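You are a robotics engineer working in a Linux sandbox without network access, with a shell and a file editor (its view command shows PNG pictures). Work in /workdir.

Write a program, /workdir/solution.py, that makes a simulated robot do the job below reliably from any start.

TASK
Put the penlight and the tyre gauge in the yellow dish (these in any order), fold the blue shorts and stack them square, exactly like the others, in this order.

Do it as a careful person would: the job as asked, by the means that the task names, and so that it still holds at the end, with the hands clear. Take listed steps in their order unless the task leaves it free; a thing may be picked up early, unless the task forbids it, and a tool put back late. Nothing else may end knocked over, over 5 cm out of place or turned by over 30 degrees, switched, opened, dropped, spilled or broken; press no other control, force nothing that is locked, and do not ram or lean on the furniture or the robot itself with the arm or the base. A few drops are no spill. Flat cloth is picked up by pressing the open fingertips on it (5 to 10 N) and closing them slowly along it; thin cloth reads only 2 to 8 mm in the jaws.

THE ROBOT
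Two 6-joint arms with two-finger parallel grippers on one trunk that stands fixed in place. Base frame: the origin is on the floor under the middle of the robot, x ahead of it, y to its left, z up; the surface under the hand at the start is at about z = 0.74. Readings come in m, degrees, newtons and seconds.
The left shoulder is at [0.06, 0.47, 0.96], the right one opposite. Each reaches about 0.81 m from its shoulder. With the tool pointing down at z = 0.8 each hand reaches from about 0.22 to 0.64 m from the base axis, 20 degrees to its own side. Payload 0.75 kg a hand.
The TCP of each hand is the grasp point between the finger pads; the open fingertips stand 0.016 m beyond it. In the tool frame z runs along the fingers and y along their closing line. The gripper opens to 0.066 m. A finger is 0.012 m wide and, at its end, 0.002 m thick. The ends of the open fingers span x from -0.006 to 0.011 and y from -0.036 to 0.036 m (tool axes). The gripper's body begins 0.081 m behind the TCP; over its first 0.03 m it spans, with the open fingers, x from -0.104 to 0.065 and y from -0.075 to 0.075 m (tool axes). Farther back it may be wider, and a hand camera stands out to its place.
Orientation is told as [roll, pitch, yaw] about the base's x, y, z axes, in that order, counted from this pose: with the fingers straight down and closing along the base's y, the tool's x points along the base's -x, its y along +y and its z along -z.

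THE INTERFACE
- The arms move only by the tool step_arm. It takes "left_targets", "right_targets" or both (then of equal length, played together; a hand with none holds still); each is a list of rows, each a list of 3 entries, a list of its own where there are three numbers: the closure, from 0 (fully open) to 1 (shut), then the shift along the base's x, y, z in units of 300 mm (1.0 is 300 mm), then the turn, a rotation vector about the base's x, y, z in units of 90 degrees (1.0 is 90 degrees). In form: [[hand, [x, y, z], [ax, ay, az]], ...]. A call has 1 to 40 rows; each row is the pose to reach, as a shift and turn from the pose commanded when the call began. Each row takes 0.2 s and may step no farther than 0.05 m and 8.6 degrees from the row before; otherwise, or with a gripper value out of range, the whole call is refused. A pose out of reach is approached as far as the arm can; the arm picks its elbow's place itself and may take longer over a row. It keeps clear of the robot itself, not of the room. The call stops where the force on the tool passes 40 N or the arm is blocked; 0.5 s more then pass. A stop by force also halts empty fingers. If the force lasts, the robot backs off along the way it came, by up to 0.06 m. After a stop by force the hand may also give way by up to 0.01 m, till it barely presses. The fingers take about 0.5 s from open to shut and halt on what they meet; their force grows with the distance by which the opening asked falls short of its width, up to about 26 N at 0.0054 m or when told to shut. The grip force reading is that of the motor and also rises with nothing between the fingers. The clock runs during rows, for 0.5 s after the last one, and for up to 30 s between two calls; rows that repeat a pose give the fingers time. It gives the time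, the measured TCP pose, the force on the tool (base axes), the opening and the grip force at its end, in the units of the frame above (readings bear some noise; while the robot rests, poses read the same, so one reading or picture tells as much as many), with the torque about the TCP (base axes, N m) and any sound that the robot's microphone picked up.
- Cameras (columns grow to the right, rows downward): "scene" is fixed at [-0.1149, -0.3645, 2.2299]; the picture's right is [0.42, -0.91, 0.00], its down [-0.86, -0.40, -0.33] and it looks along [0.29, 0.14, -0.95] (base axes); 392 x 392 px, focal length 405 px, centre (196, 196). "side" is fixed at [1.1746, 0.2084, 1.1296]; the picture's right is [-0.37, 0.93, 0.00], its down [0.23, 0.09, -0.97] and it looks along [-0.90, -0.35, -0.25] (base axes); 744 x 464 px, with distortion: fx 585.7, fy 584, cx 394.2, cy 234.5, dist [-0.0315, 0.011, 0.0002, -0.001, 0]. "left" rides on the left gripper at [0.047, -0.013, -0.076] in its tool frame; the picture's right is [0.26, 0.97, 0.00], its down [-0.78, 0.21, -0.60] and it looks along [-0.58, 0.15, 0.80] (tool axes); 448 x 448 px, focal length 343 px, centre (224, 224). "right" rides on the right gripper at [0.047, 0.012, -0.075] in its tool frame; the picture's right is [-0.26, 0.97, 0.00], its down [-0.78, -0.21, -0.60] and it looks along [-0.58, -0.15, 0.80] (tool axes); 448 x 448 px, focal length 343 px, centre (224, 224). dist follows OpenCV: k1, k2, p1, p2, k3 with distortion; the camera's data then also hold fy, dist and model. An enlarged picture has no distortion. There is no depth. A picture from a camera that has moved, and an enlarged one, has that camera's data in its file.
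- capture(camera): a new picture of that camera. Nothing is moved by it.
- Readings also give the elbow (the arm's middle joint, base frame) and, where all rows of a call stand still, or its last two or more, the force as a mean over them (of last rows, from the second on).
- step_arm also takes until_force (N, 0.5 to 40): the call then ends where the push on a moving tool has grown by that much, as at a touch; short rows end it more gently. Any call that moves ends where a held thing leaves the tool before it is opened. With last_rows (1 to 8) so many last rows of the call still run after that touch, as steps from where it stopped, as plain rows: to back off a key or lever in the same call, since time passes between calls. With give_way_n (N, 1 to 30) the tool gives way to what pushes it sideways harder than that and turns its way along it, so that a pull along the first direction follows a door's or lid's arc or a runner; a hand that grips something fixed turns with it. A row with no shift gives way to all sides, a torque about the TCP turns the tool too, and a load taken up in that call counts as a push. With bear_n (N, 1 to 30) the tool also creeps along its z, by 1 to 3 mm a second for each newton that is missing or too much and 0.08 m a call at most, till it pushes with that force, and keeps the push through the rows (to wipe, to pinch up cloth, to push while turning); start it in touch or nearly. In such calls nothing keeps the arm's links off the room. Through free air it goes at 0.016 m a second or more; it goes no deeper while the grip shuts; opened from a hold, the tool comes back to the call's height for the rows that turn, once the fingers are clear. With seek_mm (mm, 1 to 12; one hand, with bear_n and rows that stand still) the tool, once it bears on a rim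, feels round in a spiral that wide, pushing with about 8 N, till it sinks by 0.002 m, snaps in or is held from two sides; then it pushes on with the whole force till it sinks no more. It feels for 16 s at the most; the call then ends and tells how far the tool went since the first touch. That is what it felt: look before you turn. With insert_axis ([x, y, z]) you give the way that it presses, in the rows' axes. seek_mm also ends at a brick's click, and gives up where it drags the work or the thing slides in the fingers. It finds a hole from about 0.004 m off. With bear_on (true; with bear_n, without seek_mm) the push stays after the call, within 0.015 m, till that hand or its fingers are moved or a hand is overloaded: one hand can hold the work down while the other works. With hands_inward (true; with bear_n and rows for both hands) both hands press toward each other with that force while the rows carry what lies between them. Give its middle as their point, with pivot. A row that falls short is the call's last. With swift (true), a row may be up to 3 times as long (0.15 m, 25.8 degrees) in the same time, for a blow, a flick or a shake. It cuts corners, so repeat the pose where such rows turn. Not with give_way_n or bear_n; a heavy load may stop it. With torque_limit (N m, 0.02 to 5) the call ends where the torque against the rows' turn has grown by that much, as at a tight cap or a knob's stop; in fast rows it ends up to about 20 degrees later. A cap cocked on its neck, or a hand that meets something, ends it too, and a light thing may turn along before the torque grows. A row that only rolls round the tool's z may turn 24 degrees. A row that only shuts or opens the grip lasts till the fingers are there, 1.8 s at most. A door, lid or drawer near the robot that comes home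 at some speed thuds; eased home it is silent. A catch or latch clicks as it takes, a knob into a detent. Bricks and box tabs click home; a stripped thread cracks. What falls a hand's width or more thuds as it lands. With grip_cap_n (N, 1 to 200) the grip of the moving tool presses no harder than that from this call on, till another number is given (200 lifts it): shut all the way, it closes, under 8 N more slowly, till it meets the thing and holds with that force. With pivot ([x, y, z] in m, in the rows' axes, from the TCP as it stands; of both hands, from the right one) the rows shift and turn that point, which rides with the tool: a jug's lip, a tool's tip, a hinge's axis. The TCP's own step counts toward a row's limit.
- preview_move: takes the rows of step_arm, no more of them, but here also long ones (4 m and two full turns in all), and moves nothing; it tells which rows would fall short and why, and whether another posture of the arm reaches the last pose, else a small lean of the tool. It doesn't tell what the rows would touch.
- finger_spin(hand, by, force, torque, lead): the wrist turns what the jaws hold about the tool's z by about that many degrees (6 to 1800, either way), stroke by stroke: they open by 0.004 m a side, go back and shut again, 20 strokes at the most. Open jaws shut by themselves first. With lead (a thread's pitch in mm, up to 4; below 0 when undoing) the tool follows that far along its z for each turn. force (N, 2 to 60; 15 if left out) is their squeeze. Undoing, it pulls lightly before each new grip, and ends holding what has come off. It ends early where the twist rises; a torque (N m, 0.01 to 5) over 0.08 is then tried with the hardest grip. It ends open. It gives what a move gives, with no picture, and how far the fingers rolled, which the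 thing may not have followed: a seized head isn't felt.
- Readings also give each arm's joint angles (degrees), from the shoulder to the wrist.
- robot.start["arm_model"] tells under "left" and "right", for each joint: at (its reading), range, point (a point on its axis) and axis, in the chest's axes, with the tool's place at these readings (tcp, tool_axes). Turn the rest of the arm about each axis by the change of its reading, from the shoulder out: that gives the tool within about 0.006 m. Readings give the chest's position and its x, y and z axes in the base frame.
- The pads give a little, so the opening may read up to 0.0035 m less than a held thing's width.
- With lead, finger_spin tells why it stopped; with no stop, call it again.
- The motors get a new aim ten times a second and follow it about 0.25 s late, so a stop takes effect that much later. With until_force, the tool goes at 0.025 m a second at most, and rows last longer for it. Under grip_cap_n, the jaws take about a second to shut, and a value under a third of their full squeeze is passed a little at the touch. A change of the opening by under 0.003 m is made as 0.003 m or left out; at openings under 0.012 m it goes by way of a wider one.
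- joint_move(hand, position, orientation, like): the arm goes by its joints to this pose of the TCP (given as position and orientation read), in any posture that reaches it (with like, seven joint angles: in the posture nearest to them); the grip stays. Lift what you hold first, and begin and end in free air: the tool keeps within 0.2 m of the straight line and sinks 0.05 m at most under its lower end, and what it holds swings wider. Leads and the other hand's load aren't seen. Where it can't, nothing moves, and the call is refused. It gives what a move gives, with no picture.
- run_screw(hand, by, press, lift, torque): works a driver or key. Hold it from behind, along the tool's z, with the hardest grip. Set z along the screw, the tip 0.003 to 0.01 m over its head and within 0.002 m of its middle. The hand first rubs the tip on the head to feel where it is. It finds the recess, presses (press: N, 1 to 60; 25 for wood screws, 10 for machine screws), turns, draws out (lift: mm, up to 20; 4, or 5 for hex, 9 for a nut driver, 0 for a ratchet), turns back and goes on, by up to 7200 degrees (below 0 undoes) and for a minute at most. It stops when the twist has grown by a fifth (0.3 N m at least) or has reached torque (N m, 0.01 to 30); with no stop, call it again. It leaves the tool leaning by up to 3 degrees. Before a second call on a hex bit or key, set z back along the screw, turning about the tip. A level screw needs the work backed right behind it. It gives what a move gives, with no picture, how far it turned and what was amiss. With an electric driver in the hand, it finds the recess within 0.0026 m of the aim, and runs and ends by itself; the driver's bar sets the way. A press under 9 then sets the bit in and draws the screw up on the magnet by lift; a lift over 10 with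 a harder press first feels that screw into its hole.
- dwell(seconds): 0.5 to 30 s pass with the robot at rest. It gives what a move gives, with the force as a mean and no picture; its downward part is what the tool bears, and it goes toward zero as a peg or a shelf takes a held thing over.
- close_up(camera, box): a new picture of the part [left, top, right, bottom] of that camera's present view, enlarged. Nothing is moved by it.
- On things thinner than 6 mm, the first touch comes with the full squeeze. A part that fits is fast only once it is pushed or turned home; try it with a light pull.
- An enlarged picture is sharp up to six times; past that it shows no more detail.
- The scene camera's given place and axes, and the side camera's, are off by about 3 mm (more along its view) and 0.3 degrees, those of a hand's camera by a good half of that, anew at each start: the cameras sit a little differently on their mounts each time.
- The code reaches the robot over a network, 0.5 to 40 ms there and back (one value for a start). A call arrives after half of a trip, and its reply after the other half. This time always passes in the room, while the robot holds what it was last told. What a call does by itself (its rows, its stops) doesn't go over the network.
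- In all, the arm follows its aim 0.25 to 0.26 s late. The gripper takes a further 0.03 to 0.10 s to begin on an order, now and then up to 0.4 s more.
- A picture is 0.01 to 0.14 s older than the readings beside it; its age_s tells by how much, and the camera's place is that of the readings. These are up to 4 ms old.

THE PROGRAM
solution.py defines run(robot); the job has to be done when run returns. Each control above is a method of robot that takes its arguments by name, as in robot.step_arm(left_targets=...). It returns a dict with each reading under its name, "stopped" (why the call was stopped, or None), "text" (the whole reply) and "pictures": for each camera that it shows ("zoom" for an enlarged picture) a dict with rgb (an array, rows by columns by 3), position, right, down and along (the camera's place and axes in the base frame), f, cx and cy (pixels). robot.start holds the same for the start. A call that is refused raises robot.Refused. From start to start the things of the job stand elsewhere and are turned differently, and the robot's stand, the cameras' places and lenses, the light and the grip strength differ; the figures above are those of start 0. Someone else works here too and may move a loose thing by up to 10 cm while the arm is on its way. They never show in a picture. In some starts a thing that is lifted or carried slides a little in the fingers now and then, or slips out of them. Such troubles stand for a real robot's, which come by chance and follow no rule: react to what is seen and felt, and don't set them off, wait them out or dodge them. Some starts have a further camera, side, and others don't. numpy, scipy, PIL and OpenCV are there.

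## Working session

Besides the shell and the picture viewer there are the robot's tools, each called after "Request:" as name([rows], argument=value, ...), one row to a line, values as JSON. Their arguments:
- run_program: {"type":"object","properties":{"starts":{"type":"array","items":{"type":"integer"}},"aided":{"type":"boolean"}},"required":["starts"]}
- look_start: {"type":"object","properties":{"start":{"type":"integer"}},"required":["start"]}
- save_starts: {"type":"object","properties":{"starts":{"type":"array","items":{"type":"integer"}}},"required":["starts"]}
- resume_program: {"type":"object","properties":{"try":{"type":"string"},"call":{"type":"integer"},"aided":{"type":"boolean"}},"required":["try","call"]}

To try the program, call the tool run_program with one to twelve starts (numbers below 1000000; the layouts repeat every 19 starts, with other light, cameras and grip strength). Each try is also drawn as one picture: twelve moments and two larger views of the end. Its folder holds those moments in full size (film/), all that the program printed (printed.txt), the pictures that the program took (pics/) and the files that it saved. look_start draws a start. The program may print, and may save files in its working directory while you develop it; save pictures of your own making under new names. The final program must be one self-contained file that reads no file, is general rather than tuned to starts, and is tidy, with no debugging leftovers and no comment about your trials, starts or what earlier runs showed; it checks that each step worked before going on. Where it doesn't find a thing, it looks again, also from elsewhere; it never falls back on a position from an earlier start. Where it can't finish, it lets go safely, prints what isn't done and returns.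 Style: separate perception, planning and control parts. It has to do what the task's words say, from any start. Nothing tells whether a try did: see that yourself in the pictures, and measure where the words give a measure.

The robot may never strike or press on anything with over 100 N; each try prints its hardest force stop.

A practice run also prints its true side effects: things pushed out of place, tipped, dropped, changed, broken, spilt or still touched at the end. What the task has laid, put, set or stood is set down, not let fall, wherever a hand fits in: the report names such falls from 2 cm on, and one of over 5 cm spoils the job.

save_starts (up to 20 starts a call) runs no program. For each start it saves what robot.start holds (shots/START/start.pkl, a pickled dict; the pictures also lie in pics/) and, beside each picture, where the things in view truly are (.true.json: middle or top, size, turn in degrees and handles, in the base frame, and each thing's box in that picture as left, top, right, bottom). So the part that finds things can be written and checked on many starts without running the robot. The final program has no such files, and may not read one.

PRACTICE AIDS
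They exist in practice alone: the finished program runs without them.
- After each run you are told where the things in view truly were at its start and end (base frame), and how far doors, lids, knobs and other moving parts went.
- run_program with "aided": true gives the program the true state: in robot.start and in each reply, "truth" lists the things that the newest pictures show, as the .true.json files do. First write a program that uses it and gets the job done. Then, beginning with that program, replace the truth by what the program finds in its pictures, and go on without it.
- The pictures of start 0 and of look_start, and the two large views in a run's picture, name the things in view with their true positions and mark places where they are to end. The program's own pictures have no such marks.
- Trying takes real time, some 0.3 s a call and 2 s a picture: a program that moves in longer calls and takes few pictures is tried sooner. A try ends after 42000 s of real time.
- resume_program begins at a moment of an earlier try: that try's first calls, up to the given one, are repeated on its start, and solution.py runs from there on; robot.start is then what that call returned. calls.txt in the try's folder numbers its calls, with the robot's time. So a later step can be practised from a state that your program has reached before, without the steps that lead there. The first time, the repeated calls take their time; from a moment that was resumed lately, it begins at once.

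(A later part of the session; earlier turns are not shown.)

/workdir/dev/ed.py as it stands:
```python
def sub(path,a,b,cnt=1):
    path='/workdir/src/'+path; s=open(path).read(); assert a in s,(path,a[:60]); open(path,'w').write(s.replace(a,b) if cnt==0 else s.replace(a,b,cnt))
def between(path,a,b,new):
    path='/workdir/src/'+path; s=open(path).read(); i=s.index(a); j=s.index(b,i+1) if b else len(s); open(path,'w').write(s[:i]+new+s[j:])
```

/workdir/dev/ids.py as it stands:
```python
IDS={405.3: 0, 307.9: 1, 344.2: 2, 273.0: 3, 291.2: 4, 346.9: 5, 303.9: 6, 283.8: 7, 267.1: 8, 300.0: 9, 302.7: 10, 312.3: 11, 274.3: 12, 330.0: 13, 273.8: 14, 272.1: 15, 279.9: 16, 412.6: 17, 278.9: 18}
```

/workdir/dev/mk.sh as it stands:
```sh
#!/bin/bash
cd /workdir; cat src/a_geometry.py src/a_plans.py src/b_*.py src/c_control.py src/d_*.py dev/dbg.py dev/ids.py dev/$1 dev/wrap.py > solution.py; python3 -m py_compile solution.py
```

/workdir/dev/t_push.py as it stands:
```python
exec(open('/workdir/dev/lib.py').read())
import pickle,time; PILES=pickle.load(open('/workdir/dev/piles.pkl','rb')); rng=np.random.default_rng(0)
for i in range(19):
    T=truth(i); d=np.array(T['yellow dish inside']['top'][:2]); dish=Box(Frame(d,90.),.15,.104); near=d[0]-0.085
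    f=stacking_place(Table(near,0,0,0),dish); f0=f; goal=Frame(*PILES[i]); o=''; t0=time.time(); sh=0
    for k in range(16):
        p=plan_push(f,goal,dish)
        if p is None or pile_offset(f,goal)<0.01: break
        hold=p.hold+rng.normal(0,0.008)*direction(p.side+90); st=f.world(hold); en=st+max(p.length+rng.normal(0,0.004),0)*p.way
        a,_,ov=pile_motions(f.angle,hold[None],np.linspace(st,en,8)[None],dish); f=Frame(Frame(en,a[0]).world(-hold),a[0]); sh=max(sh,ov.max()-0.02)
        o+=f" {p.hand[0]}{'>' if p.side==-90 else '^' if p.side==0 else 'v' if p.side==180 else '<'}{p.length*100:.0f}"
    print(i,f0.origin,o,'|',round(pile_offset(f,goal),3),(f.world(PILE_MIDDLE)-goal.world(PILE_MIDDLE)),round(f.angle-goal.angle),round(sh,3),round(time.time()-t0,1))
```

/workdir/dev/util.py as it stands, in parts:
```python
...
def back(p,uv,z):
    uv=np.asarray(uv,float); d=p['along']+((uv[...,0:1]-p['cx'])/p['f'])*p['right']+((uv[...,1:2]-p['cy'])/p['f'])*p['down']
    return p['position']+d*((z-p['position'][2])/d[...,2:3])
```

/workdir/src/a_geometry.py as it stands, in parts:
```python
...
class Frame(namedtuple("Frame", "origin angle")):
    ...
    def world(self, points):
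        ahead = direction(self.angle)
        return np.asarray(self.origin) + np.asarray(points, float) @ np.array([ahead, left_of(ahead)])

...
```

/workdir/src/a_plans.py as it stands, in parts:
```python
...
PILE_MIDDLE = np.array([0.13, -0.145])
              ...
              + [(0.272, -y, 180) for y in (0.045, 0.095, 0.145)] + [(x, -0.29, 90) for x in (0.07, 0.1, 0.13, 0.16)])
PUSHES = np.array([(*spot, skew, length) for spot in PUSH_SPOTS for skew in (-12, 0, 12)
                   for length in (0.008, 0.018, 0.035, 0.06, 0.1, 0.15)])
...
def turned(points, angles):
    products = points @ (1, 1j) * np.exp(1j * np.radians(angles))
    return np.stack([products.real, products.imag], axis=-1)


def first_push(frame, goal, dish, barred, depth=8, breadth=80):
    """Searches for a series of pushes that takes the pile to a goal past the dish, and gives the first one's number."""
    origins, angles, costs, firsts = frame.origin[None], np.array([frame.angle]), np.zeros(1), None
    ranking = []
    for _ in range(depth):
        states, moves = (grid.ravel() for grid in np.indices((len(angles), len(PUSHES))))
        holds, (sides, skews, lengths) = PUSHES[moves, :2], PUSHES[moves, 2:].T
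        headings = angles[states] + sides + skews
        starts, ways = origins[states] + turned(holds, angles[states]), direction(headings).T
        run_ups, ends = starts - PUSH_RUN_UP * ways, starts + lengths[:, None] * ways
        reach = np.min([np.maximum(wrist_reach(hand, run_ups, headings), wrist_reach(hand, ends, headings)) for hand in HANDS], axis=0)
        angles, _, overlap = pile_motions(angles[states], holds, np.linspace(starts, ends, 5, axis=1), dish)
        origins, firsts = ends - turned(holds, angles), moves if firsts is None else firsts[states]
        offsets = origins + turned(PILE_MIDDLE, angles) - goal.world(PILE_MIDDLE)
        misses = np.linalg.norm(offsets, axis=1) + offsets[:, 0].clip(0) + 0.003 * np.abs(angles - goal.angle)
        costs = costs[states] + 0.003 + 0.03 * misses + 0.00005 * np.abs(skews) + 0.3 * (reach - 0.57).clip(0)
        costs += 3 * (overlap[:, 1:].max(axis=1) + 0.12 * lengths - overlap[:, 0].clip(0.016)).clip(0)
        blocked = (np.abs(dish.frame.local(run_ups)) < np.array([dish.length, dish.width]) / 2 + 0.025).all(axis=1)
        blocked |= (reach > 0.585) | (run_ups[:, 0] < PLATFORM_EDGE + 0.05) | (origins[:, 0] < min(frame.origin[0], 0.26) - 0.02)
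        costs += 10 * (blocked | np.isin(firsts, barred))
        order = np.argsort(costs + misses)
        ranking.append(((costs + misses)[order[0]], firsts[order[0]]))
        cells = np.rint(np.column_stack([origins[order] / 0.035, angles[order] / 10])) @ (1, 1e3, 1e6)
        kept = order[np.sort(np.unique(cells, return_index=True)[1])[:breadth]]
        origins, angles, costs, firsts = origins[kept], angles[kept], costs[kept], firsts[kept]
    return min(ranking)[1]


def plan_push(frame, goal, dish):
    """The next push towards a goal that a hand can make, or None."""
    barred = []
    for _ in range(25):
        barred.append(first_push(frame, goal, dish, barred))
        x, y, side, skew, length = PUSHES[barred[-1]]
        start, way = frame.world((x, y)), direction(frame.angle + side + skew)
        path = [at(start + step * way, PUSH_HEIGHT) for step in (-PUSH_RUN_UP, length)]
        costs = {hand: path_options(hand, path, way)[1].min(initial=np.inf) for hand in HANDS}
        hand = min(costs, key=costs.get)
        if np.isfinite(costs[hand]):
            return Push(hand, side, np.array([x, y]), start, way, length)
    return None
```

View /workdir/runs/024_start58/film.png

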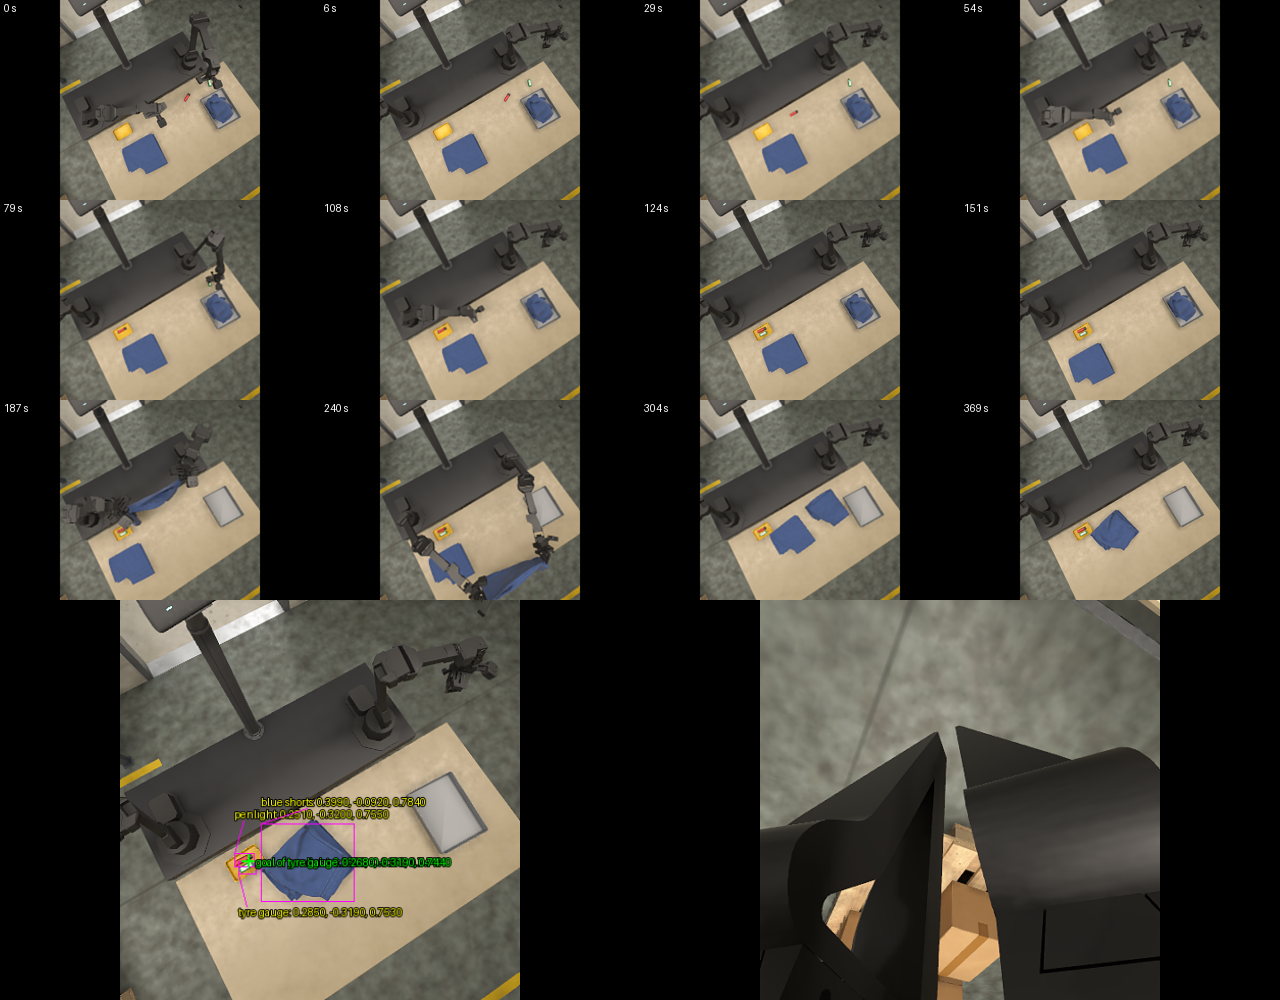

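```bash
cd /workdir; cat > /tmp/p.py <<'E'
exec(open('/workdir/dev/ed.py').read())
sub('a_plans.py','def first_push(','''def pile_misses(origins, angles, goal):
    """How badly poses of the pile miss a goal; what lies beyond it is hard to draw back."""
    offsets = origins + turned(PILE_MIDDLE, angles) - goal.world(PILE_MIDDLE)
    gaps = np.linalg.norm(offsets, axis=-1)
    return gaps + 3 * (gaps - 0.015).clip(0, 0.04) + offsets[..., 0].clip(0) + 0.002 * np.abs(angles - goal.angle)


def first_push(''')
between('a_plans.py','        offsets = origins + turned(PILE_MIDDLE, angles) - goal.world(PILE_MIDDLE)\n        misses','        costs = costs[states]','''        misses = pile_misses(origins, angles, goal)
''')
sub('a_plans.py','    ranking = []\n','    ranking = [(pile_misses(*frame, goal) - 0.003, -1)]\n')
sub('a_plans.py','''and gives the first one's number."""''','''and gives the first one's number or -1."""''')
sub('a_plans.py','''        x, y, side, skew, length = PUSHES''','''        if barred[-1] < 0:
            break
        x, y, side, skew, length = PUSHES''')
sub('a_plans.py','for skew in (-12, 0, 12)','for skew in (-15, 0, 15)')
E
python3 /tmp/p.py; for k in 0 1 2 3; do sed "s/default_rng(0)/default_rng($k)/" dev/t_push.py > /tmp/t$k.py; python3 /tmp/t$k.py > /tmp/o$k & done; wait; cat /tmp/o0; for k in 1 2 3; do awk -F'|' '{split($2,a," "); if (a[1]>0.018) print}' /tmp/o$k; done
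```

```text
0 [0.26 0.  ]  l>15 r>15 r>15 r>15 r^2 | 0.007 [-0.004 -0.004] -1 0 10.3
1 [0.3 0. ]  l>15 r>10 r<6 r<1 | 0.009 [-0.005 -0.003] 1 0 10.3
2 [0.31 0.  ]  r^15 l>10 r>10 r>15 | 0.025 [0.005 0.008] -4 0.004 9.9
3 [0.26 0.  ]  l>15 r>15 r>15 r>1 r>2 | 0.004 [-0.001 -0.003] 0 0 10.0
4 [0.26 0.  ]  r^15 r>15 r>15 r>15 r^2 | 0.003 [-0.002 -0.001] 0 0 29.4
5 [0.26 0.  ]  l>6 r>15 r^1 r^1 r<4 r>2 | 0.004 [-0.001 -0.002] 0 0 12.0
6 [0.26 0.  ]  l>15 r>15 r>15 r>6 r<1 | 0.001 [-0.     0.001] 0 0 10.8
7 [0.26 0.  ]  l>15 r>15 r>15 r>6 r>2 | 0.007 [0.001 0.003] -1 0 10.6
8 [0.31 0.  ]  r^10 r>15 r>15 r^4 r^6 | 0.008 [ 0.002 -0.005] -1 0.004 13.0
9 [0.26 0.  ]  l>10 r>15 r>4 r<4 r>2 | 0.025 [-0.002 -0.003] 6 0 11.8
10 [0.26 0.  ]  l>15 r>15 r>15 r>6 r>1 | 0.01 [-0.    -0.003] -2 0 12.4
11 [0.26 0.  ]  l>15 r>15 r>15 r>6 r>2 | 0.015 [-0.002 -0.002] -4 0 13.3
12 [0.26 0.  ]  l>15 r>15 r>15 r>4 r<4 | 0.005 [-0.001  0.005] 0 0 11.8
13 [0.31 0.  ]  r^15 l>15 r>10 r>15 r<10 | 0.019 [ 0.014 -0.006] 1 0.004 15.7
14 [0.26 0.  ]  l>15 r>15 r>15 r>4 r<2 r<1 | 0.005 [-0.001  0.005] 0 0 14.4
15 [0.26 0.  ]  r^10 r>15 r>15 r>6 r>2 | 0.008 [-0.003  0.006] 0 0 23.9
16 [0.26 0.  ]  l>15 r>15 r>15 r>4 r>2 | 0.008 [-0.001 -0.005] -1 0 10.7
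17 [0.26 0.  ]  l>15 r>15 r>15 r<1 r>2 | 0.005 [0.001 0.003] 1 0 6.7
18 [0.26 0.  ]  l>15 r>15 r>15 r^15 r>1 | 0.006 [0.    0.001] -1 0 2.8
13 [0.31 0.  ]  r^15 l>15 r>15 r^4 r<2 | 0.028 [-0.001 -0.005] 7 0.004 11.7
9 [0.26 0.  ]  l>10 r>15 r>2 r^2 | 0.021 [ 0.003 -0.003] 6 0 10.3
13 [0.31 0.  ]  r^15 l>10 r>6 r>6 r>10 r<10 | 0.026 [0.008 0.005] 6 0.004 21.3
9 [0.26 0.  ]  l>10 r>15 r>2 | 0.034 [-0.006 -0.004] 8 0 8.2
```

```bash
cd /workdir && ls -la src dev && wc -l src/*.py && cat dev/mk.sh && cat dev/e16.py
```

```text
dev:
total 208
drwxr-xr-x  2 agent agent 4096 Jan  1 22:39 .
drwxr-xr-x 11 agent agent 4096 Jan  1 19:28 ..
-rw-r--r--  1 agent agent 2921 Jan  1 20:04 dbg.py
-rw-r--r--  1 agent agent  944 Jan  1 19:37 ds_c.py
-rw-r--r--  1 agent agent  667 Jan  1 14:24 e1.py
-rw-r--r--  1 agent agent 1323 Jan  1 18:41 e10.py
-rw-r--r--  1 agent agent 3225 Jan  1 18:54 e11.py
-rw-r--r--  1 agent agent  418 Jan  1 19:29 e12.py
-rw-r--r--  1 agent agent  705 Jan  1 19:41 e13.py
-rw-r--r--  1 agent agent  667 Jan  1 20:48 e14.py
-rw-r--r--  1 agent agent 1602 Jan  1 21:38 e15.py
-rw-r--r--  1 agent agent 1112 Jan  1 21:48 e16.py
-rw-r--r--  1 agent agent  932 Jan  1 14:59 e2.py
-rw-r--r--  1 agent agent  769 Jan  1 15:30 e3.py
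-rw-r--r--  1 agent agent 1960 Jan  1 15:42 e4.py
-rw-r--r--  1 agent agent 1466 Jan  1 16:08 e5.py
-rw-r--r--  1 agent agent 2932 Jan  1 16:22 e6.py
-rw-r--r--  1 agent agent 4400 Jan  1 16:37 e7.py
-rw-r--r--  1 agent agent 5648 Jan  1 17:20 e8.py
-rw-r--r--  1 agent agent 2744 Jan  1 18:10 e9.py
-rw-r--r--  1 agent agent  343 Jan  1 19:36 ed.py
-rw-r--r--  1 agent agent 2242 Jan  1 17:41 fake.py
-rw-r--r--  1 agent agent  498 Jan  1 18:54 ft11.py
-rw-r--r--  1 agent agent  969 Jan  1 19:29 ft12.py
-rw-r--r--  1 agent agent 1527 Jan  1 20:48 ft13.py
-rw-r--r--  1 agent agent 2182 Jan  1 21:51 ft16.py
-rw-r--r--  1 agent agent  859 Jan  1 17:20 ft8.py
-rw-r--r--  1 agent agent  318 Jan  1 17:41 ft9.py
-rw-r--r--  1 agent agent  204 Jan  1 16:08 ids.py
-rw-r--r--  1 agent agent 1162 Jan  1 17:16 kin_test.py
-rw-r--r--  1 agent agent 1235 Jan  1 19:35 lib.py
-rw-r--r--  1 agent agent 9995 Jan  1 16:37 lib0.py
-rw-r--r--  1 agent agent  864 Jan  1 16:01 mark.py
-rwxr-xr-x  1 agent agent  191 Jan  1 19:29 mk.sh
-rw-r--r--  1 agent agent 1444 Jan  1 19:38 piles.pkl
-rw-r--r--  1 agent agent  989 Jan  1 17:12 rows.py
-rw-r--r--  1 agent agent 1135 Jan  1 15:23 show.py
-rw-r--r--  1 agent agent 2010 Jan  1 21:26 stages.py
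-rw-r--r--  1 agent agent  962 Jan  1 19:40 t_c.py
-rw-r--r--  1 agent agent 1394 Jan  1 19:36 t_dish.py
-rw-r--r--  1 agent agent  694 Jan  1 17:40 t_pile.py
-rw-r--r--  1 agent agent  632 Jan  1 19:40 t_plan.py
-rw-r--r--  1 agent agent 1058 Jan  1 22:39 t_push.py
-rw-r--r--  1 agent agent 1143 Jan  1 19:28 t_things.py
-rw-r--r--  1 agent agent 1671 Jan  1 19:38 t_tow.py
-rw-r--r--  1 agent agent 1714 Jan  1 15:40 util.py
-rw-r--r--  1 agent agent  155 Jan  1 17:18 wrap.py

src:
total 96
drwxr-xr-x  2 agent agent  4096 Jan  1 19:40 .
drwxr-xr-x 11 agent agent  4096 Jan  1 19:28 ..
-rw-r--r--  1 agent agent 14081 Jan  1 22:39 a_geometry.py
-rw-r--r--  1 agent agent 11970 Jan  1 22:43 a_plans.py
-rw-r--r--  1 agent agent  3639 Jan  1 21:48 b_cloth.py
-rw-r--r--  1 agent agent 11340 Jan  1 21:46 b_perception.py
-rw-r--r--  1 agent agent 13833 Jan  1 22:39 c_control.py
-rw-r--r--  1 agent agent 11214 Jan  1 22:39 d_things.py
-rw-r--r--  1 agent agent 13000 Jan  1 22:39 d_tshorts.py
  296 src/a_geometry.py
  231 src/a_plans.py
   71 src/b_cloth.py
  227 src/b_perception.py
  274 src/c_control.py
  218 src/d_things.py
  236 src/d_tshorts.py
 1553 total
#!/bin/bash
cd /workdir; cat src/a_geometry.py src/a_plans.py src/b_*.py src/c_control.py src/d_*.py dev/dbg.py dev/ids.py dev/$1 dev/wrap.py > solution.py; python3 -m py_compile solution.py
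spy_on('tip_near','inner_hem_corners','fit_garment','far_edge','plan_drag')
def main(r):
    w=Workplace(r); t=Tidier(w); log('TABLE',w.table,w.warmth); home=w.look_at_tray(); pile_home=w.look_at_pile()
    t.put_in_dish('penlight','tyre gauge'); t.put_in_dish('tyre gauge','penlight')
    log('STAGE room'); t.slide_tray(tray_aside(w.table,w.look_at_tray())); dish=w.look_for('dish')
    line=float(np.clip(dish.frame.origin[1]+0.40,-0.03,0.05)); t.slide_pile(pile_aside(w.table,w.pile,dish,line),0.03)
    f=Folder(w,line); log('STAGE corner'); f.take_corner_from_tray(); f.spread_waistband(); log('STAGE hung')
    f.take_centre_line(); log('STAGE line'); c=f.halve(); log('STAGE halved')
    aside=f.fold_across(c); log('STAGE packed',aside); f.look_at(FOLDED,aside.world((0.1,0)),8)
    t.slide_pile(Frame(np.array([w.table.front,0.03]),10.0),0.02); log('STAGE fetched')
    f.stack(aside); log('STAGE stacked')
    if 'side' in r.start['pictures']: w.cameras.picture('side')
    p=w.pile.world((0.06,-0.17)); w.hands.drag('right',[at(p,PILE_TOP+0.008),at(p+(0.08,-0.04),PILE_TOP+0.008)]); w.look_at_pile()
```

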